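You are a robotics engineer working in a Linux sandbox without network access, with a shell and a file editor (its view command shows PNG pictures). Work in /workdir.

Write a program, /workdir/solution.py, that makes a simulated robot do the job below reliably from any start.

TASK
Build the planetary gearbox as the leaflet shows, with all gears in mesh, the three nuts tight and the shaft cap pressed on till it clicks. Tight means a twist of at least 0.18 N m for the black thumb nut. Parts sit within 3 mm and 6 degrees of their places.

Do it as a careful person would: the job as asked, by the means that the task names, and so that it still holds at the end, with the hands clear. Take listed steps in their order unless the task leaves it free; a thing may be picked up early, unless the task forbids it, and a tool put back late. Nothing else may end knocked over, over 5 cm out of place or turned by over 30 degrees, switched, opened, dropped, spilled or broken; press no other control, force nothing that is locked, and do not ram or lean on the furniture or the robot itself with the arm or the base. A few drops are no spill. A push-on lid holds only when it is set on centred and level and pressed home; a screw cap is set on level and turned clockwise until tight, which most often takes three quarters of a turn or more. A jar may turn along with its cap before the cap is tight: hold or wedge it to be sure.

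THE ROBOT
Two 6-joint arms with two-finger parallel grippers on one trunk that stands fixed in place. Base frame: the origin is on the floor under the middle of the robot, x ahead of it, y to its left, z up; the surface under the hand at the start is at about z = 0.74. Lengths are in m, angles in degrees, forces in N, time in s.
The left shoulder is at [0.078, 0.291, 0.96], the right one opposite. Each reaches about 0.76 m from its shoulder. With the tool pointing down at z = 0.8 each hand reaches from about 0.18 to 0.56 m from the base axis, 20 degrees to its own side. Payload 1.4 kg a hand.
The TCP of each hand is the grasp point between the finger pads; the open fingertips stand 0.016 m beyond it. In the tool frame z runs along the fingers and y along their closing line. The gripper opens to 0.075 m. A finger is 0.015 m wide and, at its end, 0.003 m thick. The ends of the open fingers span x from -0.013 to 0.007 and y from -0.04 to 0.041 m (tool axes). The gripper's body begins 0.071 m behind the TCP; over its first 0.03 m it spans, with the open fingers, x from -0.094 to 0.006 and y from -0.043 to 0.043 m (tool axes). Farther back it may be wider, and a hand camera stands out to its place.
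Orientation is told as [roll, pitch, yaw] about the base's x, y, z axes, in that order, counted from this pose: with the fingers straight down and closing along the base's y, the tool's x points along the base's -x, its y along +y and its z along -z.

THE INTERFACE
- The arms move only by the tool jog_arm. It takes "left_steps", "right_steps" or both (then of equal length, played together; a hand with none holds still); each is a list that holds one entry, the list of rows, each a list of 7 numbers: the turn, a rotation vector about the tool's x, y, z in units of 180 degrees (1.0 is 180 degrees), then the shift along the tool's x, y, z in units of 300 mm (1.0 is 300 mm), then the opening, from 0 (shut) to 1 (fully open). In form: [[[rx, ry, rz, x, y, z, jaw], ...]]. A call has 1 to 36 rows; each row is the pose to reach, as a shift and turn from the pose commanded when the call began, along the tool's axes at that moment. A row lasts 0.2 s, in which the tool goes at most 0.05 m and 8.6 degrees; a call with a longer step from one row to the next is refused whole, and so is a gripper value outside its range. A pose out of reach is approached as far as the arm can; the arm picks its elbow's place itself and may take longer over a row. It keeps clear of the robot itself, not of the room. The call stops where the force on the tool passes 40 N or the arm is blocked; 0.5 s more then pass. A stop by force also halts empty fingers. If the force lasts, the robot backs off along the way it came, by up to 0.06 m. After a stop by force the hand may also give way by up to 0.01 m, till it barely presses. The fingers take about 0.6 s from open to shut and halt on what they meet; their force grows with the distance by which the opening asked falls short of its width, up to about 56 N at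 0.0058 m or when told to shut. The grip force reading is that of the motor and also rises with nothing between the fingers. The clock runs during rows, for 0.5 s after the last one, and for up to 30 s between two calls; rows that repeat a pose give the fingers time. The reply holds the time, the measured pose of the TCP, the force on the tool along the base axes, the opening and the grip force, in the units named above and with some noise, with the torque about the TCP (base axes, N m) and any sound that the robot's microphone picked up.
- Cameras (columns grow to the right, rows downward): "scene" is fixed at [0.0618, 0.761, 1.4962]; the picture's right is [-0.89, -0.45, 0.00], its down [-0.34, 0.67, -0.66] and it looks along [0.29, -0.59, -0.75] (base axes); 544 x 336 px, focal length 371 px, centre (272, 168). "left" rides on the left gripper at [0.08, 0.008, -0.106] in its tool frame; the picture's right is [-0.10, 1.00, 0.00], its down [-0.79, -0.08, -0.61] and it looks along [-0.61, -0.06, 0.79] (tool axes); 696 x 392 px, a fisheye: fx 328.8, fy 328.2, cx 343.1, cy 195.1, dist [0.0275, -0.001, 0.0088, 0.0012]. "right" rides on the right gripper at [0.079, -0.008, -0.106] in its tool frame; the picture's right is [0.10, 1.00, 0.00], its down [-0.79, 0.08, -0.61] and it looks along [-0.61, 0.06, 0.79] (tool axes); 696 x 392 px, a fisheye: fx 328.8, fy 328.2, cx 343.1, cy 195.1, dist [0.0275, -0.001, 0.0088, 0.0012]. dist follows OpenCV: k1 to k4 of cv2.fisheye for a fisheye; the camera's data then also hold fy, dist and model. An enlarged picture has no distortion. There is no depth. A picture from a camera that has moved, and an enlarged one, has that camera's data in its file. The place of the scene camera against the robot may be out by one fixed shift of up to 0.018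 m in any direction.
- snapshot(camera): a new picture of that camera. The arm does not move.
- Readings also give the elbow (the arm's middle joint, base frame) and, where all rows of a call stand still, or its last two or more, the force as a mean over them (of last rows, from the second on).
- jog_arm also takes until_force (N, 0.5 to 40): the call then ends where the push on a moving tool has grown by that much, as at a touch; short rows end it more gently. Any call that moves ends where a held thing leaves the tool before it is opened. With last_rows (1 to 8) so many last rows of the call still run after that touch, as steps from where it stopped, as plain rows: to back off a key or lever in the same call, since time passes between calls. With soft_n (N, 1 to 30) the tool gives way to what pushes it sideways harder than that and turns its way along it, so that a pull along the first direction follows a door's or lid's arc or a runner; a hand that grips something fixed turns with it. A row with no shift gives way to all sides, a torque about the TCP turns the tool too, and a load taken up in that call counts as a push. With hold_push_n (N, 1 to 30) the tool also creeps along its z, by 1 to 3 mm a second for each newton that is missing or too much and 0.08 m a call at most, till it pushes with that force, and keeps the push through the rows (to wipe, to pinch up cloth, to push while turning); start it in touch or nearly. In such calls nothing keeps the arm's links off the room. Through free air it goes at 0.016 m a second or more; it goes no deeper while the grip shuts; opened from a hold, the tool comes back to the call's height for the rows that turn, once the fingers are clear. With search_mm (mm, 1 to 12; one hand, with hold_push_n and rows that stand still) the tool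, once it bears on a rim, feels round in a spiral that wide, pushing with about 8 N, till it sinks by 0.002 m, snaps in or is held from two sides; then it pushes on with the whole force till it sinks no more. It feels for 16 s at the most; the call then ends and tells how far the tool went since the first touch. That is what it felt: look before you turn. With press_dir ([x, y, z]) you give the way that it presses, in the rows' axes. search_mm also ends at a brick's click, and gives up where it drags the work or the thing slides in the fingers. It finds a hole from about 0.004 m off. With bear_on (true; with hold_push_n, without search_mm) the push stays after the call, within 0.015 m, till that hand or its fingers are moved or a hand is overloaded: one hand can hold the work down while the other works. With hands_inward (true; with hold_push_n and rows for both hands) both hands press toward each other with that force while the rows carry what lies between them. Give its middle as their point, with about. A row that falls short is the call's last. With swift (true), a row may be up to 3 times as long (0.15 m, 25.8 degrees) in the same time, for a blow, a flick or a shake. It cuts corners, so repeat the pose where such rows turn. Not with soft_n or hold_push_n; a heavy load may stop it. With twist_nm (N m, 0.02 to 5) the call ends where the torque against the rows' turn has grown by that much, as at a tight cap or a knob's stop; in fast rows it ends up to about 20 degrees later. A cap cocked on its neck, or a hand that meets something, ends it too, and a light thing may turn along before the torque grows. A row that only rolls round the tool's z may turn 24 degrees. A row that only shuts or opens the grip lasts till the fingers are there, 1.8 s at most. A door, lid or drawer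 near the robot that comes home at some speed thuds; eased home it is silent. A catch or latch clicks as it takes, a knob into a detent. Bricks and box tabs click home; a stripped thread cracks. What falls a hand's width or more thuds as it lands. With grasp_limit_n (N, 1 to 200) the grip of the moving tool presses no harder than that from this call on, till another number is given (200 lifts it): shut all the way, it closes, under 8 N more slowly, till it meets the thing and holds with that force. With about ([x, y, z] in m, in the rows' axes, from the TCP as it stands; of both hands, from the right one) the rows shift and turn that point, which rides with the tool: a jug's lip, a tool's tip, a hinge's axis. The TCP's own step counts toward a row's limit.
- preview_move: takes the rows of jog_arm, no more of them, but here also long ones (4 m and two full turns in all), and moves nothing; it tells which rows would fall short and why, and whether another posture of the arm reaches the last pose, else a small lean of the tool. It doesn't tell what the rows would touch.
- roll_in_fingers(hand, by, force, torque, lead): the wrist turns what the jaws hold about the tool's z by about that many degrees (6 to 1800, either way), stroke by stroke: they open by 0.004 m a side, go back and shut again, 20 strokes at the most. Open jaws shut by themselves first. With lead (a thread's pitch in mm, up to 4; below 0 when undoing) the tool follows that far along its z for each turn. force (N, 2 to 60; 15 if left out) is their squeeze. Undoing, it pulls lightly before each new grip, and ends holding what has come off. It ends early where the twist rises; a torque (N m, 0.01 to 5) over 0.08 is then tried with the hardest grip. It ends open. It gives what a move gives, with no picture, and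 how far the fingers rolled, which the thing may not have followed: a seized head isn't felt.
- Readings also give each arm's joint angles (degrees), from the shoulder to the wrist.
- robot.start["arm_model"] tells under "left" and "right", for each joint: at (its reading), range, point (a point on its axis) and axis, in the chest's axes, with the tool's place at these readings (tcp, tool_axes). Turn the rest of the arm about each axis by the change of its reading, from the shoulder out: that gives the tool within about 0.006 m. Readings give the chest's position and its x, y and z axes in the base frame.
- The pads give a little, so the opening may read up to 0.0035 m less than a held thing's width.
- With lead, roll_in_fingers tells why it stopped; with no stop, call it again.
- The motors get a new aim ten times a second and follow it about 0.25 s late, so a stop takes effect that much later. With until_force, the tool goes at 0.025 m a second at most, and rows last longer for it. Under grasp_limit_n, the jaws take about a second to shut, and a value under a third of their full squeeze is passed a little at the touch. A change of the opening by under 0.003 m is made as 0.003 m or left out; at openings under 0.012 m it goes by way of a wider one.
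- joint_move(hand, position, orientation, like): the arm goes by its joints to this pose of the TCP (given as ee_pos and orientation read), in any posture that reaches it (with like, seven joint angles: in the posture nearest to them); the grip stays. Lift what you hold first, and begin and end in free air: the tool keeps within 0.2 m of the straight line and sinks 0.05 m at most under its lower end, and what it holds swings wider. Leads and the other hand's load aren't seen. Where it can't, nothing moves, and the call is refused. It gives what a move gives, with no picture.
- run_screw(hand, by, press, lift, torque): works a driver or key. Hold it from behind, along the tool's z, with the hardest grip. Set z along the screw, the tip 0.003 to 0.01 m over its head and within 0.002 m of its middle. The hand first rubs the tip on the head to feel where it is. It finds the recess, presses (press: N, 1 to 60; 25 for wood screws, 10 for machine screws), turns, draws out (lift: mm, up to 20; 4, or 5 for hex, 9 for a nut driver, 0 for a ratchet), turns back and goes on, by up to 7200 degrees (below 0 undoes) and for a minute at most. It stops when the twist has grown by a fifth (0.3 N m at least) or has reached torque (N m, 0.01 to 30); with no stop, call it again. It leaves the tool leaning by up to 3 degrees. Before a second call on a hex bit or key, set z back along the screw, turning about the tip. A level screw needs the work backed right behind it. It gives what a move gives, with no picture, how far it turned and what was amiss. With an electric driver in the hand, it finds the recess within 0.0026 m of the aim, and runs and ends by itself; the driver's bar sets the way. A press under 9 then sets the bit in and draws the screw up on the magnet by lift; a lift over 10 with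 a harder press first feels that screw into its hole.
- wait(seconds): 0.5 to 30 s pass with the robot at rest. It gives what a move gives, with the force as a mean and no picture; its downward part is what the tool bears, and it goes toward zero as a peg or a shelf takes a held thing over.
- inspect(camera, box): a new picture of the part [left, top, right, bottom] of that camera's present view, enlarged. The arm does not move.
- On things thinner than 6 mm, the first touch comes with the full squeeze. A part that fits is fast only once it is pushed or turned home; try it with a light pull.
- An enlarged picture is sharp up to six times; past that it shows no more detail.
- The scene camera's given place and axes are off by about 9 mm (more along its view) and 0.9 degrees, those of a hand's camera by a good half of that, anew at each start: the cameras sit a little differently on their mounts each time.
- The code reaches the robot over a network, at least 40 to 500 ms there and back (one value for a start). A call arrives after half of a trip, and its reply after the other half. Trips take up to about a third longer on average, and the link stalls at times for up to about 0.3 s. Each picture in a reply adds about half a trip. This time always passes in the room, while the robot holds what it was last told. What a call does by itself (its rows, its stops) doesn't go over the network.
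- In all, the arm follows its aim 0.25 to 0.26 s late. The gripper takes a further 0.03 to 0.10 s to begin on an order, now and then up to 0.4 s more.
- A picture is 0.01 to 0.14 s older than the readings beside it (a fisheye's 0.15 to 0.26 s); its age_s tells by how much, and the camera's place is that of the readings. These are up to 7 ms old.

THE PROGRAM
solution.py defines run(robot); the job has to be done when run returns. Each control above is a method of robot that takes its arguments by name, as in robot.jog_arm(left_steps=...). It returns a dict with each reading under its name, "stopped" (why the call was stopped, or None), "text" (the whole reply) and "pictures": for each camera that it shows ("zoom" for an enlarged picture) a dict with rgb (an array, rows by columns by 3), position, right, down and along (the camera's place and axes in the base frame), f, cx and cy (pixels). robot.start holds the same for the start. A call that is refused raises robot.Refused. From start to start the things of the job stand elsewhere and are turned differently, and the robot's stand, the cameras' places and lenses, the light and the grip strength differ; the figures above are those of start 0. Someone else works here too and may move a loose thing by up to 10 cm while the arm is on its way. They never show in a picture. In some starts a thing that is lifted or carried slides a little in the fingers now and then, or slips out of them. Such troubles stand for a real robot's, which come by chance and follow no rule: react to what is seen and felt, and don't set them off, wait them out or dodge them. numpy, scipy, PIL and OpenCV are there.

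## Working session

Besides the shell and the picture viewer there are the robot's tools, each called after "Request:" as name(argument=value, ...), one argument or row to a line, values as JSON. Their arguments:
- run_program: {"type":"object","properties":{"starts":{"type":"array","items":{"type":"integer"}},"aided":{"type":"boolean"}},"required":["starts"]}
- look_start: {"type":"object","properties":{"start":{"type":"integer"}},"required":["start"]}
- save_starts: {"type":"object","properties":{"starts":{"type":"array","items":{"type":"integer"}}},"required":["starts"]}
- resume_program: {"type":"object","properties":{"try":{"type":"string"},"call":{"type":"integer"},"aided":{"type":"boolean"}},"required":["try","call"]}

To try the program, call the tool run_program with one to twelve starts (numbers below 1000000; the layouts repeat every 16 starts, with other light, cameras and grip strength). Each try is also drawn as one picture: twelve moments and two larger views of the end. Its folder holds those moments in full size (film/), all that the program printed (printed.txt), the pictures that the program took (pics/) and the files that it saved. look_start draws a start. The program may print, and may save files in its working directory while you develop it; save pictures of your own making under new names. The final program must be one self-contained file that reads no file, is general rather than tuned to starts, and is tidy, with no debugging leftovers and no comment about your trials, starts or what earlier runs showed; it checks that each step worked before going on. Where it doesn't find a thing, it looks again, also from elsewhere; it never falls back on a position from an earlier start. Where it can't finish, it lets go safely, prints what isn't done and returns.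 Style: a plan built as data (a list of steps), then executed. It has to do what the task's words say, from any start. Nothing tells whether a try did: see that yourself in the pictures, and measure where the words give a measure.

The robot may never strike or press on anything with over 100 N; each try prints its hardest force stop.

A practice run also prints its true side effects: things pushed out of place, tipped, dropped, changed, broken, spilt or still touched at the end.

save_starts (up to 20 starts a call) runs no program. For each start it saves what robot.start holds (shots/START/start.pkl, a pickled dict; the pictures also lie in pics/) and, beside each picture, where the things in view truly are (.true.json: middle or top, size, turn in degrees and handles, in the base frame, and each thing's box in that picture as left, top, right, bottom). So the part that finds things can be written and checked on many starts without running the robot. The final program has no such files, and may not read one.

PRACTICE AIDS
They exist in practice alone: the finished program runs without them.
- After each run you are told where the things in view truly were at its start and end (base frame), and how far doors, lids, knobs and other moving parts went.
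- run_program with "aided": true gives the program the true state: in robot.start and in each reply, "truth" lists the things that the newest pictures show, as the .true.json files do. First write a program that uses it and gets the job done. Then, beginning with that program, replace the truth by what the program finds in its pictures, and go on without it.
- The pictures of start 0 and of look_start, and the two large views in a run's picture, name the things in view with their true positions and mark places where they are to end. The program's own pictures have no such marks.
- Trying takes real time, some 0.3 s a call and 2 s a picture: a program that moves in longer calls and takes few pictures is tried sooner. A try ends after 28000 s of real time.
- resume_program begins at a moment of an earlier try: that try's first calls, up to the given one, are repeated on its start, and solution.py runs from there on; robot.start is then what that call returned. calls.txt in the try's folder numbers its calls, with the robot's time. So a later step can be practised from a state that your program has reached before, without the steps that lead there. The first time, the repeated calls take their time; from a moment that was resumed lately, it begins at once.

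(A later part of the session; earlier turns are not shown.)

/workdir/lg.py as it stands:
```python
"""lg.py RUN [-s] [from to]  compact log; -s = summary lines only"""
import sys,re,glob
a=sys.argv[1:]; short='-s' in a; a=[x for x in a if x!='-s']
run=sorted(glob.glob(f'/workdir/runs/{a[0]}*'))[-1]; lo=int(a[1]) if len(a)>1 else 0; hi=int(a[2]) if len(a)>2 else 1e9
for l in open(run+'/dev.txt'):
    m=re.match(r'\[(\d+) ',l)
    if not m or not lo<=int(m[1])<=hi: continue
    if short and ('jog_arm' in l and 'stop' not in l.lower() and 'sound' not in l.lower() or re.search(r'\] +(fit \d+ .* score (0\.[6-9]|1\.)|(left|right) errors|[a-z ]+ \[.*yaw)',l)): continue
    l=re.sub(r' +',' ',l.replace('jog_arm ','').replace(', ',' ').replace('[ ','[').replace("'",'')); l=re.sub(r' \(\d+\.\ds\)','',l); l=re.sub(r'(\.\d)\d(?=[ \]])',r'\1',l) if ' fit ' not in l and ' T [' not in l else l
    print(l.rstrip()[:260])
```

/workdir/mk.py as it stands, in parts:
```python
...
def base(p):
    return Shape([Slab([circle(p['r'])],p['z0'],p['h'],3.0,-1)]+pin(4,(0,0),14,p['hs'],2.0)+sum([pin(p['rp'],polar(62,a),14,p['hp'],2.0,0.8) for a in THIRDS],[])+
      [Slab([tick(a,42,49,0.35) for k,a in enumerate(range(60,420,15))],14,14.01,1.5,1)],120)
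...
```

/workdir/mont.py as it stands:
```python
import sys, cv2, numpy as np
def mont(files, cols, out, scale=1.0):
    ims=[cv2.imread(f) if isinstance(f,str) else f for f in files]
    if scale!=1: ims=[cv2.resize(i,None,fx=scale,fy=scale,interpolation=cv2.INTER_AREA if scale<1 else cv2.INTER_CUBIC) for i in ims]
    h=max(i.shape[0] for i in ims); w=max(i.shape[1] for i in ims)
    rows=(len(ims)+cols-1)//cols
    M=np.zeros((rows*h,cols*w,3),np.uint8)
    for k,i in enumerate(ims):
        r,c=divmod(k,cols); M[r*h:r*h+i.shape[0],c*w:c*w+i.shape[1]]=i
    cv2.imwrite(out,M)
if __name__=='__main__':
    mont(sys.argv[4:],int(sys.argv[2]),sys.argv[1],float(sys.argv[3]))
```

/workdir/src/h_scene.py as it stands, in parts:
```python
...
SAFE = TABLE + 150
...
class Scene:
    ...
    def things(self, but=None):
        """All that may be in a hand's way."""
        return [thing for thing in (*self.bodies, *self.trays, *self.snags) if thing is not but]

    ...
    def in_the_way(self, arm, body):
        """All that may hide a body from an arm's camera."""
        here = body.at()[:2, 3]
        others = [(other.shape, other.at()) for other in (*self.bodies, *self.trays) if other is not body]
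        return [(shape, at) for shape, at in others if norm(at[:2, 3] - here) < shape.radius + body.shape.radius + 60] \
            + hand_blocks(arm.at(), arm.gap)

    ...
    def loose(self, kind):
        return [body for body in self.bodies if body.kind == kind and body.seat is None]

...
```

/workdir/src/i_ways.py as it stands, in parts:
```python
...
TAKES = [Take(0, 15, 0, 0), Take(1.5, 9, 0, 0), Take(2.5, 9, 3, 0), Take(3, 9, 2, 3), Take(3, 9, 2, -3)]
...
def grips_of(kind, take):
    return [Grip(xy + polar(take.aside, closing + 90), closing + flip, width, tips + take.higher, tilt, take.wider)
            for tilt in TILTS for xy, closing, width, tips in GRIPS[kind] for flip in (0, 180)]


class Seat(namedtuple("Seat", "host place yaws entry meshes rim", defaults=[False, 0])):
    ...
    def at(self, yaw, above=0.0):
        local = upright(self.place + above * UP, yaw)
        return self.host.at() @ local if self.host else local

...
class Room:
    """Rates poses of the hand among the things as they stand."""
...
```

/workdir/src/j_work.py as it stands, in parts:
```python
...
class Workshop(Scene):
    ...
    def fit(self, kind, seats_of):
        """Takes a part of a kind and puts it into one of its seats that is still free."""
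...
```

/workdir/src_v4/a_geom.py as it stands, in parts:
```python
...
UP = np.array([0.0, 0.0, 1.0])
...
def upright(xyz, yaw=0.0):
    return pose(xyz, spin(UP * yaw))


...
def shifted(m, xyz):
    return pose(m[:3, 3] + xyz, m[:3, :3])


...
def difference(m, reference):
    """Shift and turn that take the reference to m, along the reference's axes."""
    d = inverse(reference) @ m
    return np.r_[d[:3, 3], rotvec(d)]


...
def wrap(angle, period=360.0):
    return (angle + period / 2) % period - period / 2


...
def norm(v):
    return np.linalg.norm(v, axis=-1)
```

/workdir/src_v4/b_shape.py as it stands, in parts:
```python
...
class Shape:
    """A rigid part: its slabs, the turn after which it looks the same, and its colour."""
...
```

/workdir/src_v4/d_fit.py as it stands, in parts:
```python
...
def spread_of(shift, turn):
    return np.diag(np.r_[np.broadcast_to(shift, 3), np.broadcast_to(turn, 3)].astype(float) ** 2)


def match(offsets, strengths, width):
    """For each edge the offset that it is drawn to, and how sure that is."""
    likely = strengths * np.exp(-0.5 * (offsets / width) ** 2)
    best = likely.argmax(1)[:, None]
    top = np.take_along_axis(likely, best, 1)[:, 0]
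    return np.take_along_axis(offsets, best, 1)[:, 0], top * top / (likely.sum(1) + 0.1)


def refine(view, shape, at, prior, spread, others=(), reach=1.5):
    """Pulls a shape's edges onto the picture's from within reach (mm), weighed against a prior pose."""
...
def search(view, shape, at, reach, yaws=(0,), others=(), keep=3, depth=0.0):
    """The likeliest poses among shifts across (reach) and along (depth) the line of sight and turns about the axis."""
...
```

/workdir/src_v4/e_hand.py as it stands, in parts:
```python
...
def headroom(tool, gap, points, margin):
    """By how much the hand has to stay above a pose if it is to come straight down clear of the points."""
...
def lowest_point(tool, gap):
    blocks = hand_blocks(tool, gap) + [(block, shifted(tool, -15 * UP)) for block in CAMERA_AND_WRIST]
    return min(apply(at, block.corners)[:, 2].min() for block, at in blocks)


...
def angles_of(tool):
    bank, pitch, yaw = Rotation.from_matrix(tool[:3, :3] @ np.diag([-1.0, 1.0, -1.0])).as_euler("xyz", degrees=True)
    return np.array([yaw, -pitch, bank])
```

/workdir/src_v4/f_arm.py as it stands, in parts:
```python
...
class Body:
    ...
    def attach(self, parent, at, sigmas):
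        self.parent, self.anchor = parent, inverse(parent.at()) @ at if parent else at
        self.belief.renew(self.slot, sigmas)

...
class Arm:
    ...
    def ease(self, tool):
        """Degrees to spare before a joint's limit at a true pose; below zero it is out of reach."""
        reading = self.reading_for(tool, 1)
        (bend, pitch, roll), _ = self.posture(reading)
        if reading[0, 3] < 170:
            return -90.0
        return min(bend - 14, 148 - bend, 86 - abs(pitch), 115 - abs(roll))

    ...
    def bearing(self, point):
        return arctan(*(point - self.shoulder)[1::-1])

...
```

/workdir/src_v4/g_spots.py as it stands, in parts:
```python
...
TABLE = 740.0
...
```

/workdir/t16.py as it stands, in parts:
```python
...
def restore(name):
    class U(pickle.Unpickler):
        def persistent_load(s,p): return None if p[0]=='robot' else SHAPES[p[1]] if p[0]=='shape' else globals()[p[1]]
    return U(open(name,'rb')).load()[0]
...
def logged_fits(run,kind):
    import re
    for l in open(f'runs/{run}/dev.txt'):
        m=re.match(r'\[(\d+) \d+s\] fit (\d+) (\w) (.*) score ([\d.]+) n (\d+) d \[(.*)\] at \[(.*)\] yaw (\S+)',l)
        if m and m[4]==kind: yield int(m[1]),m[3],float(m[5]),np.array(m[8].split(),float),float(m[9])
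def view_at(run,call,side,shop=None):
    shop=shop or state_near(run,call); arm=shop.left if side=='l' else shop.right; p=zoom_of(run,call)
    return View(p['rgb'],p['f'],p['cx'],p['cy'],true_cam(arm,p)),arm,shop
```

```bash
cd /workdir; python lg.py 035_start63 358 393 | grep -vE ' crept| lag |colour|errors' | cut -c1-200
```

```text
[358 770s] left 7 [338. 209.2 854.4] [2.4 -32.9 12.1] F [-0.3 -0.2 1.2] T [-0.01 0.0 0.01] gap 16.7 49.4
[359 770s] fit 313 l base score 0.74 n 1161 d [0.51 0.56 0.03 0.07 -0.05 0.11] at [375.06 211.91 738.98] yaw 74.4
[359 770s] fit 314 l bridge score 0.83 n 432 d [-0. -0.04 0.03 -0.03 0.03 0. ] at [374.58 211.24 844.08] yaw 74.6
[359 770s] miss [-0.2 1.1 0.1 0.0 0.1 0.2]
[360 773s] left 4 [339.1 209.2 853.7] [2.6 -33.0 11.6] F [-0.7 -1.3 0.8] T [0.02 0.05 0.01] gap 16.7 49.6
[361 773s] fit 315 l base score 0.75 n 1152 d [-0. 0.02 0.26 0.03 -0.02 0.01] at [375.38 211.49 739.2 ] yaw 74.4
[361 773s] fit 316 l bridge score 0.85 n 432 d [0.03 -0.1 -0.02 -0.02 0.02 0.01] at [375.93 211.13 843.41] yaw 74.2
[361 773s] miss [-0. -0.1 -0.5 0.0 -0.1 -0.2]
[362 776s] left 9 {until_force: 28} [339.1 209. 840. ] [2.7 -33.0 11.5] F [-1.0 0.5 0.9] T [0.01 0.05 0.01] gap 16.7 50.3
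[362 776s] lower 12.0 [0.0 -0.4 -1.5 0.0 -0.1 -0.2]
[363 776s] fit 317 l base score 0.75 n 1133 d [-0.45 0.08 0.15 0.07 -0.04 -0.03] at [375.25 211.07 739.09] yaw 74.4
[363 776s] fit 318 l bridge score 0.90 n 409 d [0. -0.05 -0.04 0.06 0.01 -0.02] at [375.96 211.01 829.74] yaw 74.1
[363 776s] entered [0.0 -0.1 -1.1 0.1 -0.1 -0.2]
[364 779s] left 5 {until_force: 28} [339.6 207.9 829.2] [2.7 -33.0 11.5] F [-3.4 1.1 1.5] T [-0.11 -0.07 0.03] gap 16.7 49.9
[364 779s] lower 0.0 [-0.4 -1.1 -0.4 0.1 -0.1 -0.2]
[365 780s] left 1 [340.5 207.6 829.2] [2.6 -33.2 11.6] F [-0.1 -0.1 0.9] T [0.04 0.02 -0.01] gap 26.7 0.1
[366 782s] left 7 [342.5 207.6 882.7] [2.5 -33.4 11.6] F [-0.5 -0.4 -1.5] T [0.0 -0.02 0.0] gap 26.7 0.2
[367 782s] fit 319 l base score 0.69 n 928 d [-0.03 0.62 0.08 0.07 -0.07 -0.04] at [374.85 211.38 739.02] yaw 74.3
[367 782s] fit 320 l bridge score 0.87 n 626 d [-0.04 -0.69 0.11 0.06 -0.05 -0.17] at [376.15 210.74 819.04] yaw 74.2
[367 782s] sits bridge [-0.0 -0.3 0.1 0.0 -0.0 0. ]
[367 782s] STEP 17 a nut on a post
[367 782s] WAY (left 20 41) cost 0.7 None
[368 791s] left 16 [480. 54.9 796.3] [-1.3 -17.3 -45.5] F [0.2 0.1 0.7] T [0.02 0.0 -0.01] gap 40.6 0.1
[369 791s] fit 321 l nut score 0.84 n 234 d [-1.43 0.44 1.61 -0.05 0.05 -0.18] at [481.59 44.83 743.98] yaw 14.9
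[370 794s] left 8 {until_force: 30} [478.7 53. 761.9] [-1.6 -17.0 -45.5] F [-0.1 0.6 0.9] T [0.05 0.02 -0.03] gap 40.6 0.0
[371 796s] left 1 [477.6 52.9 760.9] [-1.6 -17.0 -45.6] F [0.6 -0.2 0.8] T [0.01 0.04 0.03] gap 24.8 49.8
[372 799s] left 12 [478.1 53.6 877.8] [-1.6 -17.0 -45.6] F [0.6 -0.6 -1.5] T [-0.03 -0.01 -0.02] gap 24.8 50.1
[373 802s] left 15 [385.5 271.8 880.6] [1.3 -16.0 12.9] F [0.1 1.0 1.4] T [-0.02 0.02 0.0] gap 24.8 50.1
[374 802s] fit 322 l base score 0.66 n 1423 d [0.53 -0.87 0.31 0.08 -0.03 -0.06] at [376.39 211.46 739.21] yaw 74.3
[374 802s] fit 323 l base score 0.69 n 1417 d [0.5 -0.73 0.19 0.25 -0. -0.11] at [376.25 211.46 739.08] yaw 74.3
[374 802s] fit 324 l nut score 0.74 n 182 d [0.01 0.02 0.45 -0.22 -0.11 -0.02] at [392.12 270.1 863.85] yaw 74.1
[374 802s] miss [-0.3 0.0 19.1 0.2 0.0 -0.1]
[375 810s] left 7 [385.5 271.9 861.8] [1.3 -16.0 12.9] F [-1.3 -0.2 1.3] T [0.0 0.04 -0.02] gap 24.8 50.0
[376 810s] fit 325 l base score 0.69 n 1332 d [0.3 -0.01 0.27 0.14 -0.02 0.03] at [376.01 211.52 739.18] yaw 74.3
[376 810s] fit 326 l nut score 0.74 n 182 d [-0.24 0.56 0.49 -0.22 -0.14 0.04] at [392.35 270.26 845.02] yaw 74.2
[376 810s] miss [-0.2 -0.0 0.2 0.0 -0.0 -0.1 ]
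[377 813s] left 8 {until_force: 28} [386.1 272.1 850.7] [1.3 -16.2 12.9] F [0.3 -0.1 0.7] T [-0.01 0.02 0.01] gap 24.8 50.0
[377 813s] lower 0.0 [0.1 -0.7 0.0 -0.1 -0.0 -0.0]
[378 814s] left 1 [384.8 272.1 849.9] [1.3 -16.0 12.9] F [-1.8 0.1 0.4] T [0.0 0.07 0.02] gap 33.8 0.1
[379 816s] left 6 [385.4 272.2 885.1] [1.3 -16.2 13.0] F [0.3 -0.4 -1.5] T [0.02 -0.01 -0.01] gap 33.8 0.0
[380 816s] fit 327 l base score 0.64 n 1282 d [0.36 0.22 0.53 0.13 -0.01 0.03] at [376.04 211.71 739.45] yaw 74.3
[380 816s] fit 328 l base score 0.66 n 1282 d [0.3 0.42 0.64 0.23 0.04 -0.01] at [375.83 211.7 739.57] yaw 74.3
[380 816s] fit 329 l nut score 0.87 n 234 d [-0.37 0.83 0.58 -0.06 -0.07 -0.02] at [392.38 270.67 833.66] yaw 74.3
[380 816s] sits nut [-0.0 0.1 -0.1 -0.0 -0.0 -0. ]
[380 816s] STEP 18 tightening a nut
[380 816s] STROKE left 10 3.1724222509996025 -161.8275777490004
[381 826s] left 16 [387.4 270.1 879. ] [4.0 -9.3 75.8] F [-0.3 0.3 1.3] T [0.04 0.04 -0.01] gap 45.7 0.0
[382 826s] fit 330 l base score 0.46 n 932 d [0.82 -1.12 0.52 0.06 0.01 0.11] at [377.55 211.91 739.42] yaw 74.4
[382 826s] fit 331 l base score 0.49 n 926 d [1.09 -0.83 -0.11 0.3 0.01 0.19] at [377.34 212.25 738.8 ] yaw 74.5
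[382 826s] TROUBLE Trouble("the gearbox isnt seen where it was")
[382 826s] STEP 18 tightening a nut 1
[383 831s] left 3 [386.8 271.4 887.6] [4.0 -9.3 76.0] F [0.2 -0.2 -2.4] T [-0.03 -0.03 0.0] gap 45.7 0.1
[384 835s] left 16 [391.7 201.9 899.1] [-1.3 13.7 -16.4] F [-3.9 1.1 -0.6] T [0.0 -0.03 0.01] gap 45.7 0.1
[385 835s] fit 332 l base score 0.61 n 2295 d [-0.19 0.21 0.35 0. 0.02 0.12] at [376. 211.29 739.25] yaw 74.4
[385 835s] fit 333 l base score 0.62 n 2294 d [-0.18 0.2 0.45 0.01 0.02 0.13] at [376.01 211.3 739.35] yaw 74.4
[385 835s] STROKE left 10 3.078111000787132 -161.92188899921285
[386 846s] left 20 [386.4 270.8 878.4] [4.1 -8.8 75.8] F [-3.0 -0.3 -0.5] T [-0.01 0.02 -0.04] gap 45.7 0.1
[387 846s] fit 334 l base score 0.47 n 953 d [1.08 -0.8 0.49 0.08 -0. 0.05] at [377.23 212.2 739.4 ] yaw 74.5
[387 846s] fit 335 l base score 0.50 n 942 d [1.35 -0.48 -0.23 0.33 0. 0.1 ] at [376.99 212.55 738.68] yaw 74.5
[387 846s] TROUBLE Trouble("the gearbox isnt seen where it was")
[387 846s] STEP 18 tightening a nut 2
[388 852s] left 3 [385.8 271.8 887.1] [4.0 -8.9 76.0] F [0.7 -0.4 -1.5] T [-0.06 0.0 0.0] gap 45.7 0.0
[389 856s] left 18 [391.7 202.8 899.1] [-0.9 13.6 -16.3] F [-7.4 2.0 -0.3] T [-0.07 -0.05 0.05] gap 45.7 0.0
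[390 856s] fit 336 l base score 0.62 n 2281 d [0.35 0.29 0.27 0.02 -0.01 0.11] at [375.98 211.8 739.18] yaw 74.5
[390 856s] fit 337 l base score 0.63 n 2279 d [0.37 0.28 0.36 0.03 -0. 0.12] at [375.99 211.81 739.27] yaw 74.5
[390 856s] STROKE left 10 3.033615047870313 -161.9663849521297
[391 866s] left 20 [386.9 270.7 879.3] [3.8 -9.0 75.7] F [-0.6 0.4 0.1] T [-0.01 0.03 0.0] gap 45.7 0.0
[392 866s] fit 338 l base score 0.46 n 930 d [0.8 -1.27 0.41 0.07 -0.02 -0.02] at [377.56 211.96 739.32] yaw 74.5
[392 866s] fit 339 l base score 0.51 n 925 d [1. -0.9 -0.23 0.35 0.02 0.02] at [377.26 212.25 738.68] yaw 74.5
[392 866s] TROUBLE Trouble("the gearbox isnt seen where it was")
[392 866s] STEP 18 tightening a nut 3
[393 872s] left 3 [387.1 271.2 887.4] [3.7 -9.0 75.8] F [-0.4 -0.7 -2.0] T [-0.01 0.0 -0.04] gap 45.7 0.0
```

```bash
cd /workdir; python lg.py 035_start54 764 772 | grep -vE ' crept| lag |colour|errors' | cut -c1-200; tail -45 runs/035_start54/dev.txt | grep -E 'cap|base|crank' | cut -c1-160; grep ' tray ' runs/035_start54/dev.txt
```

```text
[764 2053s] right 6 [424.1 94.5 887.6] [3.3 -28.3 63.0] F [-0.5 -0.1 -2.1] T [0.0 -0.03 -0.01] gap 36.5 0.1
[765 2053s] fit 441 r base score 0.74 n 1197 d [0.63 -0.2 0.67 0.13 0.04 -0.17] at [428.53 106.74 739.88] yaw -8.5
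[765 2053s] fit 442 r sun score 0.55 n 218 d [-0.33 0.46 0.95 0.14 0.16 -0.21] at [428.18 106.01 792.25] yaw 107.2
[765 2053s] fit 443 r sun score 0.56 n 217 d [-0.34 0.46 0.96 0.13 0.17 -0.29] at [428.19 106. 792.25] yaw 107.1
[765 2053s] fit 444 r crank score 0.83 n 374 d [0.28 0.01 0.16 0.06 0.13 0.27] at [428.63 106.85 827.47] yaw 77.5
[765 2053s] sits crank [0.0 0.0 0.1 0.0 0.0 -0. ]
[765 2053s] STEP 24 the cap on the shaft
[765 2053s] WAY None cost inf None
[766 2060s] right 10 [544.4 -44.9 902.6] [2.6 -29.0 26.5] F [-9.9 -6.2 -1.7] T [0.05 -0.08 -0.04] gap 36.5 0.0
[767 2060s] fit 445 r cap score 0.71 n 341 d [1.21 1.91 -1.24 0.05 -0.23 1.34] at [658.64 7.57 741.48] yaw 6.2
[767 2060s] TROUBLE Trouble(there is no way to bring the cap to its seat)
[767 2060s] STEP 24 the cap on the shaft 1
[768 2064s] right 10 [399.7 83.5 890.9] [2.6 -14.0 47.1] F [-3.6 -3.6 -0.7] T [0.02 0.03 -0.01] gap 36.5 0.1
[769 2064s] fit 446 r base score 0.76 n 1464 d [0.21 -0.37 -0. -0.04 0.01 -0.08] at [428.22 106.45 739.25] yaw -8.5
[769 2064s] WAY None cost inf None
[770 2070s] right 10 [544.6 -49. 898.3] [2.2 -28.4 26.2] F [2.3 1.0 1.0] T [-0.03 0.0 -0.01] gap 36.5 0.0
[771 2070s] fit 447 r cap score 0.73 n 340 d [0.85 1.31 -0.46 0.09 -0.33 0.14] at [659.23 8.48 741.16] yaw 6.3
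[771 2070s] TROUBLE Trouble(there is no way to bring the cap to its seat)
[771 2070s] STEP 24 the cap on the shaft 2
[772 2074s] right 10 [397.3 84.9 893.7] [2.5 -14.1 47.2] F [6.9 7.8 1.4] T [-0.01 0.05 0.04] gap 36.5 0.1
[788 2110s] TROUBLE Trouble('there is no way to bring the cap to its seat')
[788 2110s] STEP 24 the cap on the shaft 6
[790 2114s] fit 456 r base score 0.75 n 1454 d [-0.07 -0.52  0.08 -0.03  0.03 -0.01] at [427.89 106.23 739.34] yaw -8.5 (1.0s)
[792 2119s] fit 457 r cap score 0.74 n 338 d [ 0.41  0.68 -0.64 -0.02  0.12  0.06] at [660.     9.21 740.1 ] yaw 7.2 (0.1s)
[792 2119s] TROUBLE Trouble('there is no way to bring the cap to its seat')
[792 2119s] STEP 24 the cap on the shaft 7
[794 2123s] fit 458 r base score 0.76 n 1450 d [-0.22 -0.44 -0.1  -0.04  0.03 -0.01] at [427.75 106.29 739.17] yaw -8.5 (1.2s)
[796 2129s] fit 459 r cap score 0.75 n 338 d [ 0.39  0.   -0.2  -0.01  0.01  0.01] at [660.17   8.67 740.41] yaw 7.2 (0.2s)
[796 2129s] TROUBLE Trouble('there is no way to bring the cap to its seat')
[796 2129s]   crank [428.52 106.36 827.42] yaw 77.5 [0.3  0.3  0.25 0.15 0.15 0.3 ]
[796 2129s]   base [428.02 106.67 739.26] yaw -8.5 [1.31 1.27 0.39 0.07 0.07 0.26]
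[796 2129s]   cap [659.83   8.63 740.58] yaw 7.2 [2.11 1.91 1.61 0.16 0.16 1.52]
[796 2129s] sizes {'base': -0.06, 'spacer': 0.03, 'red carrier': 0.03, 'yellow carrier': -0.03, 'ring': -0.02, 'planet': 0.05, 'sun': -0.13, 'bridge': -0.01, 'n
[37 62s] tray 0.6708422055433928 [ 495.56 -174.49  739.14] -0.0006410875914274056 None
[65 122s] tray 0.59923263698779 [518.17 414.32 738.5 ] -8.215741986252583 None
```

```bash
cd /workdir; cat crop.py | head -12; ls runs/035_start63/fits | grep -E '^033[0-3]'; ls runs/035_start54/fits | grep -E '^044[56]'; python mont.py v/m.png 3 0.7 runs/035_start63/fits/0331* runs/035_start63/fits/0333* runs/035_start54/fits/0445*
```

```text
"""crop.py out cols half scale fitsfile...  -> crops of overlays round the green dots, beside the raw picture"""
import sys,cv2,numpy as np,glob,os,re
from mont import mont
out,cols,half,scale=sys.argv[1],int(sys.argv[2]),int(sys.argv[3]),float(sys.argv[4]); ims=[]
for f in sys.argv[5:]:
    im=cv2.imread(f); g=(im[...,1]>200)&(im[...,0]<110)&(im[...,2]<110)
    ys,xs=np.nonzero(g); cy,cx=(int(np.clip(np.median(a),half,s-half)) for a,s in ((ys,im.shape[0]),(xs,im.shape[1])))
    c=im[cy-half:cy+half,cx-half:cx+half]; c=cv2.resize(c,None,fx=scale,fy=scale,interpolation=cv2.INTER_CUBIC)
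    cv2.putText(c,f.split('/')[1][4:]+' '+os.path.basename(f)[5:-4],(3,14),0,0.45,(255,255,255),1); ims.append(c)
mont(ims,cols,out)
0330_c382_base_0.46.jpg
0331_c382_base_0.49.jpg
0332_c385_base_0.61.jpg
0333_c385_base_0.62.jpg
0445_c767_cap_0.71.jpg
0446_c769_base_0.76.jpg
```

View /workdir/v/m.png

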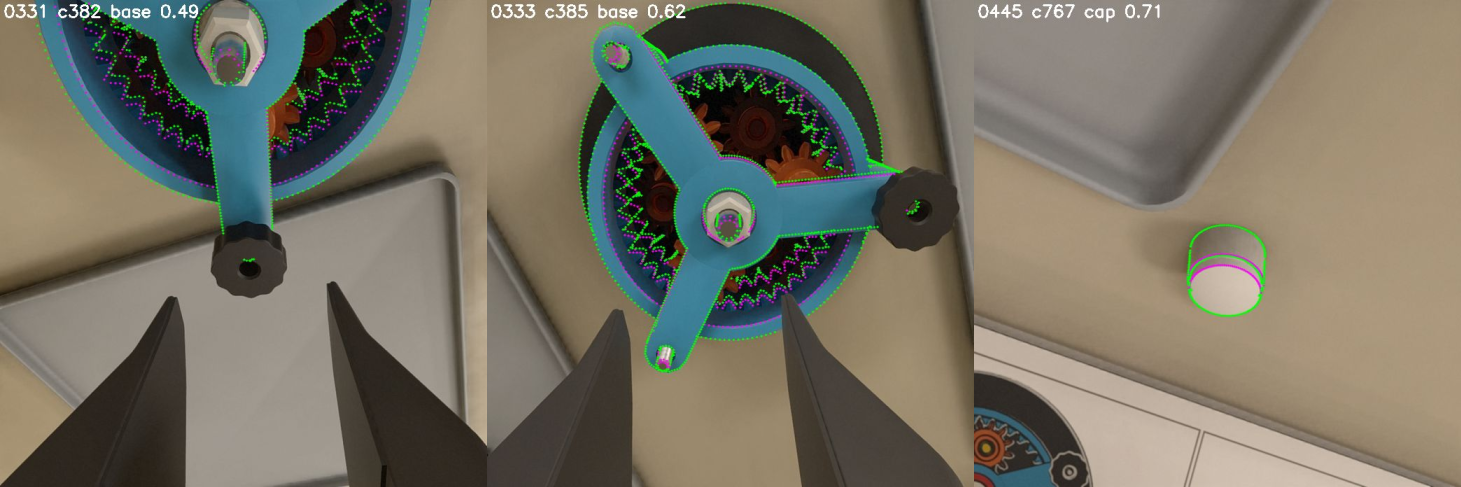

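```bash
cd /workdir; cat > t29.py <<'E'
from t16 import *
shop=restore(sorted(glob.glob('runs/035_start54/state_24*'))[1])
cap=shop.loose('cap')[0]; print(cap.at()[:3,3], [t.at()[:3,3] for t in shop.trays], len(shop.snags))
room=Room(shop.things())
for arm in shop.arms:
    for g in grips_of('cap',TAKES[0]):
        tool=cap.at()@g.hold; e=arm.ease(tool)
        if e>2 and abs(wrap(angles_of(tool)[0]-arm.bearing(tool[:3,3])))<25:
            print(arm.side,g.tilt,'yaw %.0f'%angles_of(tool)[0],'ease %.1f'%e,'head %.1f'%headroom(tool,g.opening,room.points,2.0),'low %.1f'%(TABLE-lowest_point(tool,g.opening)),'ease up %.1f'%arm.ease(shifted(tool,UP*(SAFE-tool[2,3]))))
E
python t29.py; grep -E ' cap ' runs/035_start54/dev.txt | head -8 | cut -c1-170; for s in 48 49 50 51 55 56 57 58 61 62; do grep -E ' cap score' runs/035_start$s/dev.txt | sed -n 2p | sed -E 's/.*score/score/; s/ d \[.*\] at/ at/'; grep -A1 'STEP 24' runs/035_start$s/dev.txt | tail -1; done
```

```text
[658.52   7.06 741.63] [array([ 495.56, -174.49,  739.14]), array([518.17, 414.32, 738.5 ])] 0
left 44 yaw -39 ease 2.5 head 58.5 low 0.3 ease up -14.0
left 44 yaw -24 ease 7.3 head 59.7 low 0.3 ease up -14.0
right 44 yaw 21 ease 3.9 head 0.0 low 0.3 ease up -14.0
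right 44 yaw 36 ease 2.2 head 0.0 low 0.3 ease up -14.0
[26 21s] fit 26 r cap score 0.17 n 197 d [ 12.26   1.84   2.03   0.08  -0.01 -16.83] at [508.76   0.04 744.53] yaw -16.8 (0.5s)
[52 84s] fit 50 l cap score 0.61 n 344 d [ 25.81  -3.99 -31.24  -0.32   0.35 -23.75] at [522.35 331.57 711.26] yaw -23.8 (0.6s)
[53 84s] fit 53 l cap score 0.59 n 346 d [ 29.95   0.52 -36.41  -0.11   0.3   -8.06] at [510.77 388.1  706.09] yaw -8.1 (0.2s)
[77 154s] fit 72 l cap score 0.54 n 125 d [21.99 26.34 -4.25  0.03  0.02  2.58] at [435.96 311.85 738.25] yaw 2.6 (0.6s)
[78 154s] fit 74 l cap score 0.50 n 343 d [ 25.16  15.61 -32.01   0.     0.41  22.24] at [532.88 308.68 710.49] yaw 22.2 (0.2s)
[96 190s] fit 78 l cap score 0.54 n 98 d [20.34 20.39 -1.49  0.07  0.    1.34] at [431.76 308.66 741.01] yaw 1.3 (0.1s)
[106 210s] fit 79 r cap score 0.23 n 288 d [-15.2   18.97  -2.04  -0.01   0.02 -21.42] at [ 743.81 -333.48  740.46] yaw -21.4 (0.1s)
[107 210s] fit 80 r cap score 0.74 n 342 d [-5.81 -5.31  0.8  -0.06  0.04  2.82] at [658.02   1.99 743.3 ] yaw 2.8 (0.1s)
score 0.63 n 345 at [459.72 280.08 705.58] yaw 20.8 (0.5s)
[631 1508s] WAY ('left', 36, 34) cost 6.0 ('DETOUR', 'left', 36, array([351.93, 486.32, 744.16]), np.float64(5.950937244903426))
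score 0.83 n 340 at [ 524.64 -228.12  743.79] yaw 3.2 (0.1s)
[889 1907s] WAY ('right', 10, 34) cost 0.6 None
score 0.31 n 375 at [317.27 383.26 734.73] yaw -22.3 (0.5s)
[1018 2231s] WAY ('right', 20, 34) cost 0.7 None
score 0.84 n 341 at [ 557.93 -202.03  741.35] yaw 0.3 (0.1s)
[684 1643s] WAY ('right', 28, 34) cost 2.2 None
score 0.80 n 339 at [ 617.85 -108.75  741.21] yaw 14.0 (0.2s)
[714 1834s] WAY ('right', 36, 34) cost 4.7 ('DETOUR', 'right', 36, array([398.59,  33.42, 743.07]), 4.694444444444444)
score 0.62 n 344 at [444.29 185.58 703.42] yaw -9.2 (0.7s)
[690 1558s] WAY ('right', 10, 34) cost 0.0 None
score 0.58 n 347 at [388.53 218.08 706.89] yaw -8.1 (0.2s)
[714 1689s] WAY ('right', 28, 34) cost 2.2 None
score 0.59 n 341 at [532.33 187.38 717.26] yaw -32.3 (0.1s)
[714 1669s] WAY ('right', 36, 34) cost 7.5 ('DETOUR', 'right', 44, array([412.28, 230.62, 742.97]), np.float64(8.033779609972273))
score 0.66 n 355 at [422.02 370.02 702.43] yaw -12.0 (0.4s)
[784 1927s] WAY ('right', 36, 34) cost 4.7 ('DETOUR', 'right', 36, array([335.57, -60.21, 743.33]), 4.694444444444444)
score 0.78 n 342 at [ 502.64 -183.68  743.33] yaw -3.5 (0.1s)
[704 1867s] WAY ('right', 10, 34) cost 0.3 None
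```

```bash
cd /workdir; cat > t30.py <<'E'
from t16 import *
seen={}
for run in sorted(glob.glob('runs/03[35]_*'))+sorted(glob.glob('runs/03[012]_*')):
    n=int(run.split('start')[1])%16
    st=sorted(glob.glob(run+'/state_01*'))
    if not st or n in seen: continue
    try: shop=restore(st[0])
    except Exception as e: continue
    seen[n]=1
    d=lambda b:min(norm(b.at()[:2,3]-a.shoulder[:2]) for a in shop.arms)
    print(n,run[5:],'; '.join('%s (%.0f %.0f) %.0f'%(b.kind,*b.at()[:2,3],d(b)) for b in shop.bodies if b.kind in('cap','nut','crank')),[b.kind for b in shop.missing])
E
python t30.py | sort -n; python - <<'E'
import pickle
s=pickle.load(open('/workdir/shots/6/start.pkl','rb'))
for j in s['arm_model']['left'] if isinstance(s['arm_model']['left'],list) else s['arm_model']['left'].items(): print(j)
E
```

```text
0 035_start48 crank (566 -66) 557; nut (481 -6) 513; nut (476 -64) 478; nut (403 -238) 349; cap (585 48) 582 []
1 035_start49 crank (531 -141) 497; nut (362 -337) 304; nut (437 -104) 425; nut (433 -163) 397; cap (521 -229) 466 []
2 033_start34 crank (428 -59) 440; nut (374 -53) 399; nut (369 -111) 362; cap (500 -53) 504; nut (296 -287) 236 ['planet', 'planet', 'sun']
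3 035_start51 nut (419 -7) 463; nut (413 -65) 424; cap (562 -191) 514; nut (340 -240) 287; crank (471 -15) 500 []
4 033_start36 crank (545 -76) 534; nut (463 -121) 441; nut (379 -289) 319; nut (472 -62) 476; cap (684 -237) 627 []
5 033_start37 nut (523 -72) 516; nut (445 -244) 390; cap (626 -104) 599; crank (578 -46) 577; nut (530 -14) 550 []
6 035_start54 crank (600 -107) 574; nut (530 -114) 505; nut (457 -288) 397; nut (535 -56) 533; cap (659 3) 669 []
7 033_start23 nut (467 -13) 498; nut (396 -188) 354; cap (619 -121) 587; crank (547 -17) 563; nut (472 46) 484 []
8 033_start24 crank (522 -223) 468; nut (443 -129) 419; nut (427 -185) 384; nut (323 -343) 267; cap (501 -268) 443 ['sun']
9 033_start25 crank (504 -160) 466; nut (356 -386) 308; nut (427 -211) 377; nut (431 -153) 399; cap (617 -311) 557 []
10 033_start26 crank (601 -117) 571; nut (526 -109) 504; nut (522 -167) 481; nut (449 -340) 390; cap (676 -283) 616 []
11 033_start27 crank (508 -128) 480; nut (428 -101) 418; nut (351 -334) 293; nut (423 -159) 389; cap (622 -263) 563 []
12 033_start28 nut (427 -71) 432; nut (419 -129) 398; cap (503 -200) 454; crank (717 -169) 670; nut (338 -300) 278 []
13 033_start29 crank (536 -89) 521; nut (478 -113) 458; nut (407 -288) 347; nut (482 -55) 488; cap (650 -238) 593 []
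14 035_start62 nut (344 -291) 284; nut (414 -116) 399; cap (503 -183) 458; crank (491 -64) 491; nut (417 -56) 432 []
15 035_start63 nut (406 -189) 364; crank (536 15) 554; nut (479 -12) 509; nut (484 46) 494; cap (654 -132) 617 []
('at', [29.48, 13.09, 0.0, 93.8, 72.98, 90.19, 29.39])
('range', [[-148.0, 173.0], [-88.0, 118.0], [0.0, 0.0], [2.0, 175.0], [-88.0, 88.0], [2.0, 178.0], [-118.0, 118.0]])
('point', [[0.06, 0.3, -0.0409], [0.0774, 0.2901, 0.0], [0.0774, 0.2901, 0.0], [0.1294, 0.2607, 0.2571], [0.3487, 0.1368, 0.2434], [0.3832, 0.1173, 0.1695], [0.349, 0.1368, 0.1341]])
('axis', [[0.0, 0.0, -1.0], [0.4921, 0.8705, 0.0], [0.0, 0.0, 0.0], [0.4921, 0.8705, 0.0], [0.4921, 0.8705, 0.0], [0.8705, -0.4921, 0.0022], [-0.0036, -0.0018, 1.0]])
('slides', [False, False, False, False, False, False, False])
('tcp', [0.3054, 0.1371, 0.0029])
('tool_axes', [[-1.0, 0.0016, -0.0036], [0.0016, 1.0, 0.0018], [0.0036, 0.0018, -1.0]])
```

```bash
cd /workdir; python - <<'E'
import glob,re,numpy as np
for f in sorted(glob.glob('/workdir/runs/035_*/dev.txt')):
    step=0; sc={}
    for l in open(f):
        m=re.search(r'STEP (\d+)',l)
        if m: step=int(m[1])
        m=re.match(r'\[(\d+) \d+s\] fit \d+ \w base score ([\d.]+)',l)
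        if m and step>1: sc[int(m[1])]=(max(float(m[2]),sc.get(int(m[1]),(0,0))[0]),step)
    lo=sorted((v[0],c,v[1]) for c,v in sc.items())
    print(f[14:-8],len(sc),'median %.2f'%np.median([v[0] for v in sc.values()]),lo[:6])
E
python lg.py 035_start61 726 760 | grep -vE ' crept| lag |colour|errors' | cut -c1-190
```

```text
035_start48 122 median 0.78 [(0.61, 277, 12), (0.63, 275, 12), (0.63, 279, 12), (0.64, 274, 12), (0.65, 283, 12), (0.65, 299, 13)]
035_start49 181 median 0.78 [(0.62, 519, 13), (0.64, 516, 13), (0.64, 522, 13), (0.64, 525, 13), (0.64, 531, 13), (0.66, 493, 12)]
035_start50 125 median 0.75 [(0.57, 546, 12), (0.57, 548, 12), (0.57, 550, 12), (0.57, 552, 12), (0.58, 543, 12), (0.58, 545, 12)]
035_start51 127 median 0.77 [(0.62, 337, 13), (0.65, 330, 13), (0.66, 325, 13), (0.66, 328, 13), (0.66, 333, 13), (0.67, 321, 13)]
035_start54 133 median 0.76 [(0.61, 373, 12), (0.62, 366, 12), (0.62, 367, 12), (0.62, 370, 12), (0.66, 363, 12), (0.66, 376, 12)]
035_start55 126 median 0.67 [(0.55, 383, 14), (0.57, 522, 20), (0.6, 362, 13), (0.6, 400, 15), (0.6, 443, 17), (0.6, 536, 20)]
035_start56 125 median 0.77 [(0.68, 336, 13), (0.68, 340, 13), (0.68, 348, 13), (0.69, 320, 12), (0.69, 337, 13), (0.69, 405, 16)]
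035_start57 132 median 0.77 [(0.65, 412, 16), (0.66, 426, 16), (0.67, 574, 20), (0.69, 334, 12), (0.69, 415, 16), (0.69, 437, 17)]
035_start58 128 median 0.72 [(0.59, 356, 13), (0.6, 355, 13), (0.6, 360, 13), (0.6, 362, 13), (0.61, 358, 13), (0.63, 365, 13)]
035_start61 136 median 0.72 [(0.24, 737, 22), (0.62, 730, 22), (0.62, 743, 22), (0.63, 376, 12), (0.64, 369, 12), (0.64, 372, 12)]
035_start62 126 median 0.75 [(0.65, 363, 13), (0.66, 519, 19), (0.67, 352, 13), (0.67, 358, 13), (0.68, 325, 12), (0.68, 329, 12)]
035_start63 98 median 0.77 [(0.49, 382, 18), (0.49, 402, 18), (0.49, 407, 18), (0.5, 387, 18), (0.5, 397, 18), (0.5, 412, 18)]
[726 1794s] right 5 [328.9 84.5 853.8] [0.9 -11.3 129.8] F [2.4 2.9 14.3] T [-0.12 0.39 0.12] gap 24.3 54.0
[727 1798s] right 7 {twist_nm: 0.3} [331.6 85.1 853.6] [0.6 -11.0 108.5] F [0.9 0.2 14.5] T [-0.29 0.2 0.27] gap 24.4 53.6
[727 1798s] stroke 17 to go -56 by 20.6 0 None 88.11249233530387
[728 1800s] right 7 {swift: True} [330.2 86. 856. ] [1.0 -11.4 129.0] F [-1.8 -4.5 0.0] T [0.02 -0.03 -0.01] gap 46.4 0.0
[730 1800s] fit 462 r base score 0.20 n 1328 d [1.1 1.2 0.08 0.14 -0.05 -0. ] at [386.99 113.9 739.38] yaw -34.6
[730 1800s] fit 463 r base score 0.62 n 1316 d [14.81 -7.72 -0.28 0.02 0.06 -15.08] at [393.2 98.76 738.98] yaw -49.7
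[730 1800s] fit 464 r nut score 0.86 n 237 d [0.3 1.27 0.8 0.2 0.09 14.58] at [333.47 86.47 828.45] yaw -115.4
[731 1806s] right 5 [332.3 86.3 854.2] [1.2 -11.6 114.6] F [-3.2 -2.6 -0.6] T [0.02 0.01 0.03] gap 46.4 0.1
[732 1808s] right 1 [332.9 86.2 853.5] [1.1 -11.6 114.3] F [-4.6 -4.9 0.0] T [0.3 -0.3 -0.01] gap 24.5 54.0
[733 1809s] right 5 [332.4 86. 851.3] [1.1 -11.5 114.3] F [2.6 4.8 14.3] T [-0.4 0.36 0.05] gap 24.5 54.2
[734 1811s] right 7 {twist_nm: 0.3} [334.6 87.1 851.1] [0.4 -11.2 92.6] F [3.5 0.6 13.2] T [-0.25 0.45 0.14] gap 24.5 53.9
[734 1811s] stroke 18 to go -77 by 21.5 1 None 87.79367794637812
[735 1814s] right 8 {swift: True} [331.9 85.5 852.5] [1.1 -11.3 114.0] F [0.5 -0.4 -1.4] T [-0.05 -0.05 0.01] gap 45.5 0.2
[737 1814s] fit 465 r base score 0.15 n 1351 d [0.32 0.27 0.34 0.02 -0. -0.03] at [393.53 98.77 739.41] yaw -49.6
[737 1814s] fit 466 r base score 0.24 n 1329 d [17.73 -14.42 -3.96 -0.11 -0.03 -23.86] at [393.59 75.99 735.08] yaw -73.5
[737 1814s] TROUBLE Trouble("the gearbox isnt seen where it was")
[737 1814s] STEP 22 tightening a nut 1
[738 1821s] right 6 [332.5 88.3 896.1] [0.9 -11.4 114.3] F [-2.6 -4.3 -1.1] T [0.02 -0.04 0.01] gap 45.5 0.0
[739 1825s] right 14 [368.2 79.5 896.5] [1.2 -14.7 49.5] F [2.1 3.4 -0.4] T [-0.05 0.03 0.04] gap 45.5 0.1
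[740 1825s] fit 467 r base score 0.15 n 1874 d [0.71 0.67 0.08 0.05 -0.03 -0. ] at [394.09 98.73 739.15] yaw -49.6
[740 1825s] fit 468 r base score 0.69 n 1723 d [23.48 -13.05 0.5 0.18 0. -21.9 ] at [398.39 72.5 739.5 ] yaw -71.5
[740 1825s] STROKE right 10 208.1628454103037 43.16284541030369
[741 1837s] right 17 [339.1 82.3 879.7] [0.6 -11.7 135.8] F [1.9 2.1 1.9] T [-0.01 0.0 -0.09] gap 45.5 0.1
[743 1837s] fit 469 r base score 0.61 n 1044 d [-2. -0.65 -0.09 -0.05 0.09 0.06] at [396.82 74.26 739.25] yaw -71.4
[743 1837s] fit 470 r base score 0.62 n 1044 d [-2.06 -0.68 -0.17 -0.07 0.1 0.06] at [396.77 74.3 739.17] yaw -71.4
[743 1837s] fit 471 r nut score 0.86 n 232 d [-0.59 1.01 1.07 0.31 0.34 -7.73] at [337.77 84.69 828.55] yaw -166.5
[744 1844s] right 6 [337.3 85.1 856.2] [0.4 -11.7 136.2] F [1.7 2.4 0.2] T [-0.01 0.0 0.0] gap 45.5 0.1
[745 1845s] right 1 [336.5 84.6 856.3] [0.7 -11.7 136.1] F [-2.5 -3.8 -0.6] T [0.08 0.06 0.02] gap 24.4 53.5
[746 1847s] right 5 [336.2 84. 853.9] [0.5 -11.6 136.1] F [-0.5 -1.1 14.1] T [0.16 0.1 0.05] gap 24.4 53.9
[747 1848s] right 7 {twist_nm: 0.3} [336.5 83.7 855.9] [0.4 -11.2 134.3] F [-0.8 -0.4 3.0] T [-0.02 0.0 -0.08] gap 24.4 54.4 stopped in row 3 (right hand): the torque grew by the amount aske
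[747 1848s] stroke 0 to go -98 by 1.8 0 stopped in row 3 (right hand): the torque grew by the amount asked; the commanded pose is now the measured one 87.55812174794987
[748 1850s] right 7 {swift: True} [337.1 85.4 853.3] [0.5 -11.6 137.0] F [0.6 1.2 0.9] T [0.0 -0.02 0.0] gap 46.4 0.1
[750 1850s] fit 472 r base score 0.64 n 1053 d [0.07 -0.12 -0.06 -0.08 0.06 -0. ] at [397.27 73.3 739.25] yaw -71.5
[750 1850s] fit 473 r base score 0.64 n 1052 d [0.04 -0.14 -0.07 -0.09 0.07 -0. ] at [397.24 73.32 739.24] yaw -71.5
[750 1850s] fit 474 r nut score 0.76 n 237 d [-0.87 1.23 1.41 0.11 0.16 0.54] at [337.99 84.33 828.71] yaw -167.8
[751 1857s] right 1 [336.9 85.1 853.5] [1.0 -11.5 136.7] F [-2.3 -4.9 0.2] T [0.39 -0.12 0.03] gap 24.5 53.8
[752 1859s] right 5 [335.8 84.1 850.9] [0.4 -11.6 136.6] F [-0.9 -1.2 12.2] T [-0.44 0.37 0.12] gap 24.5 53.7
[753 1860s] right 7 {twist_nm: 0.3} [336.6 83.6 852.5] [0.5 -11.2 134.1] F [-5.8 -8.9 0.1] T [0.25 -0.17 -0.06] gap 24.5 54.2 stopped in row 3 (right hand): the torque grew by the amount ask
[753 1860s] stroke 1 to go -100 by 2.0 1 stopped in row 3 (right hand): the torque grew by the amount asked; the commanded pose is now the measured one 87.54196360371927
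[754 1862s] right 7 {swift: True} [336.8 85.3 854.3] [0.5 -11.6 136.3] F [-3.4 -3.2 -1.0] T [-0.01 -0.05 -0.03] gap 45.5 0.2
[756 1862s] fit 475 r base score 0.65 n 1017 d [0.13 0.66 -0.19 0.01 0.01 0.94] at [398. 73.37 739.11] yaw -70.5
[756 1862s] fit 476 r base score 0.65 n 1017 d [0.08 0.64 -0.25 -0.02 0.03 1.06] at [397.96 73.41 739.05] yaw -70.4
[756 1862s] fit 477 r nut score 0.78 n 234 d [-0.73 1.35 1.14 -0.02 0.22 -0.56] at [338.07 83.31 828.46] yaw -169.8
[757 1869s] right 6 [337.3 87. 895.2] [0.5 -11.6 136.5] F [-1.7 -3.4 -1.2] T [0.01 -0.04 -0.01] gap 45.5 0.0
[757 1869s] tight at [-30.9 -53.9 87.4]
[757 1869s] STEP 23 the crank
[758 1873s] right 17 [365.6 46. 943.1] [1.5 -14.9 47.1] F [-1.5 -2.0 -1.6] T [0.01 -0.02 0.01] gap 45.5 0.0
[759 1873s] fit 478 r sun score 0.74 n 383 d [0.27 1.52 0.77 0.23 0.11 0.19] at [398.68 71.62 792.02] yaw -142.8
[759 1873s] WAY (right 20 43) cost 1.1 None
[760 1879s] right 18 [528.7 -87.5 815.6] [0.0 -18.9 -20.2] F [-0.2 -0.3 1.1] T [0.01 0.03 0.01] gap 42.5 0.1
```

```bash
cd /workdir; cat > t31.py <<'E'
from t16 import *
import copy
def variant(shape,f):
    sl=[]
    for s in shape.slabs:
        s=copy.copy(s); s.seen=s.seen and not f(s); sl.append(s)
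    return Shape(sl,shape.period,shape.colour)
teeth=lambda s:len(s.loops)==36
for run,calls in (('035_start63',[382,385]),('035_start50',[546,543]),('035_start55',[383,522,443,400]),('035_start58',[356]),('035_start48',[277]),('035_start61',[730,743]),('035_start56',[336])):
    for call in calls:
        sts=[s for s in glob.glob(f'runs/{run}/state_*') if int(s.split('_c')[-1][:-4])<call]
        shop=restore(max(sts,key=lambda s:int(s.split('_c')[-1][:-4])))
        c,side,sc,p,y=[f for f in logged_fits(run,'base') if f[0]==call][-1]
        view,arm,_=view_at(run,call,side,shop); arm.gap=45 if 'xx' else 0
        import re
        g=[float(re.search(r'gap ([\d.]+)',l)[1]) for l in open(f'runs/{run}/dev.txt') if 'jog_arm' in l and int(l[1:].split()[0])<call][-1]; arm.gap=g
        shop.base.attach(None,upright(p,y),[1,1,1,.2,.2,1]); at=shop.base.at(); oth=shop.in_the_way(arm,shop.base); out=[]
        for f in (lambda s:False,lambda s:teeth(s) and s.z0<40,teeth,lambda s:teeth(s) or len(s.loops)==24):
            sh=variant(shop.base.shape,f); fit=refine(view,sh,at,at,spread_of(1.5,(.3,.3,1)),oth)
            out.append('%.2f/%d %s'%(fit.score,fit.count,np.round(difference(fit.at,at)[[0,1,2,5]],1)))
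        print(run[-2:],call,sc,*out)
E
python t31.py
```

```text
63 382 0.49 0.56/894 [-0.2  0.7 -0.6  0.1] 0.57/756 [-0.   0.7 -0.8  0. ] 0.62/529 [-0.4  0.4 -0.4 -0.1] 0.68/483 [-0.6  0.9  0.  -0.1]
63 385 0.62 0.62/2298 [-0.1 -0.1 -0.   0. ] 0.66/1962 [-0.1 -0.1 -0.   0. ] 0.65/1548 [-0.1 -0.3  0.5 -0.3] 0.64/1394 [-0.  -0.3  0.5 -0.1]
50 546 0.57 0.57/1426 [-0.4  0.2 -0.1  0. ] 0.64/1183 [-0.3  0.2 -0.1  0. ] 0.66/802 [-0.4  0.1 -0.1 -0. ] 0.66/684 [-0.4  0.2 -0.2  0. ]
50 543 0.58 0.58/1333 [-0.2 -0.1 -0.1 -0.1] 0.66/1092 [-0.2 -0.1 -0.1 -0. ] 0.69/747 [-0.3 -0.1 -0.1  0. ] 0.72/632 [-0.3  0.4 -0.3  0.3]
55 383 0.55 0.55/1230 [ 0.   0.  -0.  -0.2] 0.56/1143 [ 0.  -0.  -0.1 -0.2] 0.60/825 [-0.  -0.  -0.  -0.2] 0.61/797 [-0.1  0.  -0.  -0.2]
55 522 0.57 0.57/1394 [-0.1 -0.3  0.2 -0.1] 0.59/1333 [-0.1 -0.3  0.2 -0.1] 0.64/1098 [-0.1 -0.4  0.3 -0.1] 0.64/1085 [-0.1 -0.4  0.3 -0.1]
55 443 0.6 0.57/1368 [-0.2 -0.1  0.4  0. ] 0.60/1273 [-0.1 -0.2  0.2  0. ] 0.67/1012 [-0.  -0.3  0.2  0.1] 0.69/953 [-0.1 -0.2  0.2  0.1]
55 400 0.6 0.56/1222 [-0.1  0.4 -0.3  0.1] 0.58/1130 [-0.1  0.4 -0.3  0.1] 0.61/864 [-0.3  0.4 -0.3  0.1] 0.61/840 [-0.4  0.4 -0.2  0.1]
58 356 0.59 0.58/1259 [-0.3  0.2 -0.1  0. ] 0.60/1094 [-0.2  0.3 -0.1  0.1] 0.63/728 [-0.2  0.4 -0.2  0.1] 0.65/663 [-0.3  0.3 -0.1  0.1]
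48 277 0.61 0.61/1331 [-0.3  0.5 -0.2 -0. ] 0.63/1099 [-0.5  0.4 -0.3 -0.1] 0.67/729 [-0.3  0.7 -0.1 -0. ] 0.66/647 [-0.4  0.4 -0.3  0.3]
61 730 0.62 0.67/1260 [-0.1 -0.5 -0.3 -0. ] 0.69/1172 [ 0.  -0.6 -0.3 -0. ] 0.74/970 [-0.  -0.6 -0.3  0. ] 0.74/914 [-0.1 -0.5 -0.3  0. ]
61 743 0.62 0.64/1043 [-0.   0.1  0.1 -0. ] 0.67/921 [ 0.1  0.2  0.2 -0. ] 0.77/710 [ 0.1  0.2  0.2 -0. ] 0.78/656 [ 0.1  0.2  0.2 -0. ]
56 336 0.68 0.68/1273 [ 0.3  0.2 -0.3  0. ] 0.73/1077 [ 0.2  0.2 -0.3 -0. ] 0.77/722 [ 0.3  0.2 -0.3  0. ] 0.79/648 [ 0.3  0.3 -0.3  0. ]
```

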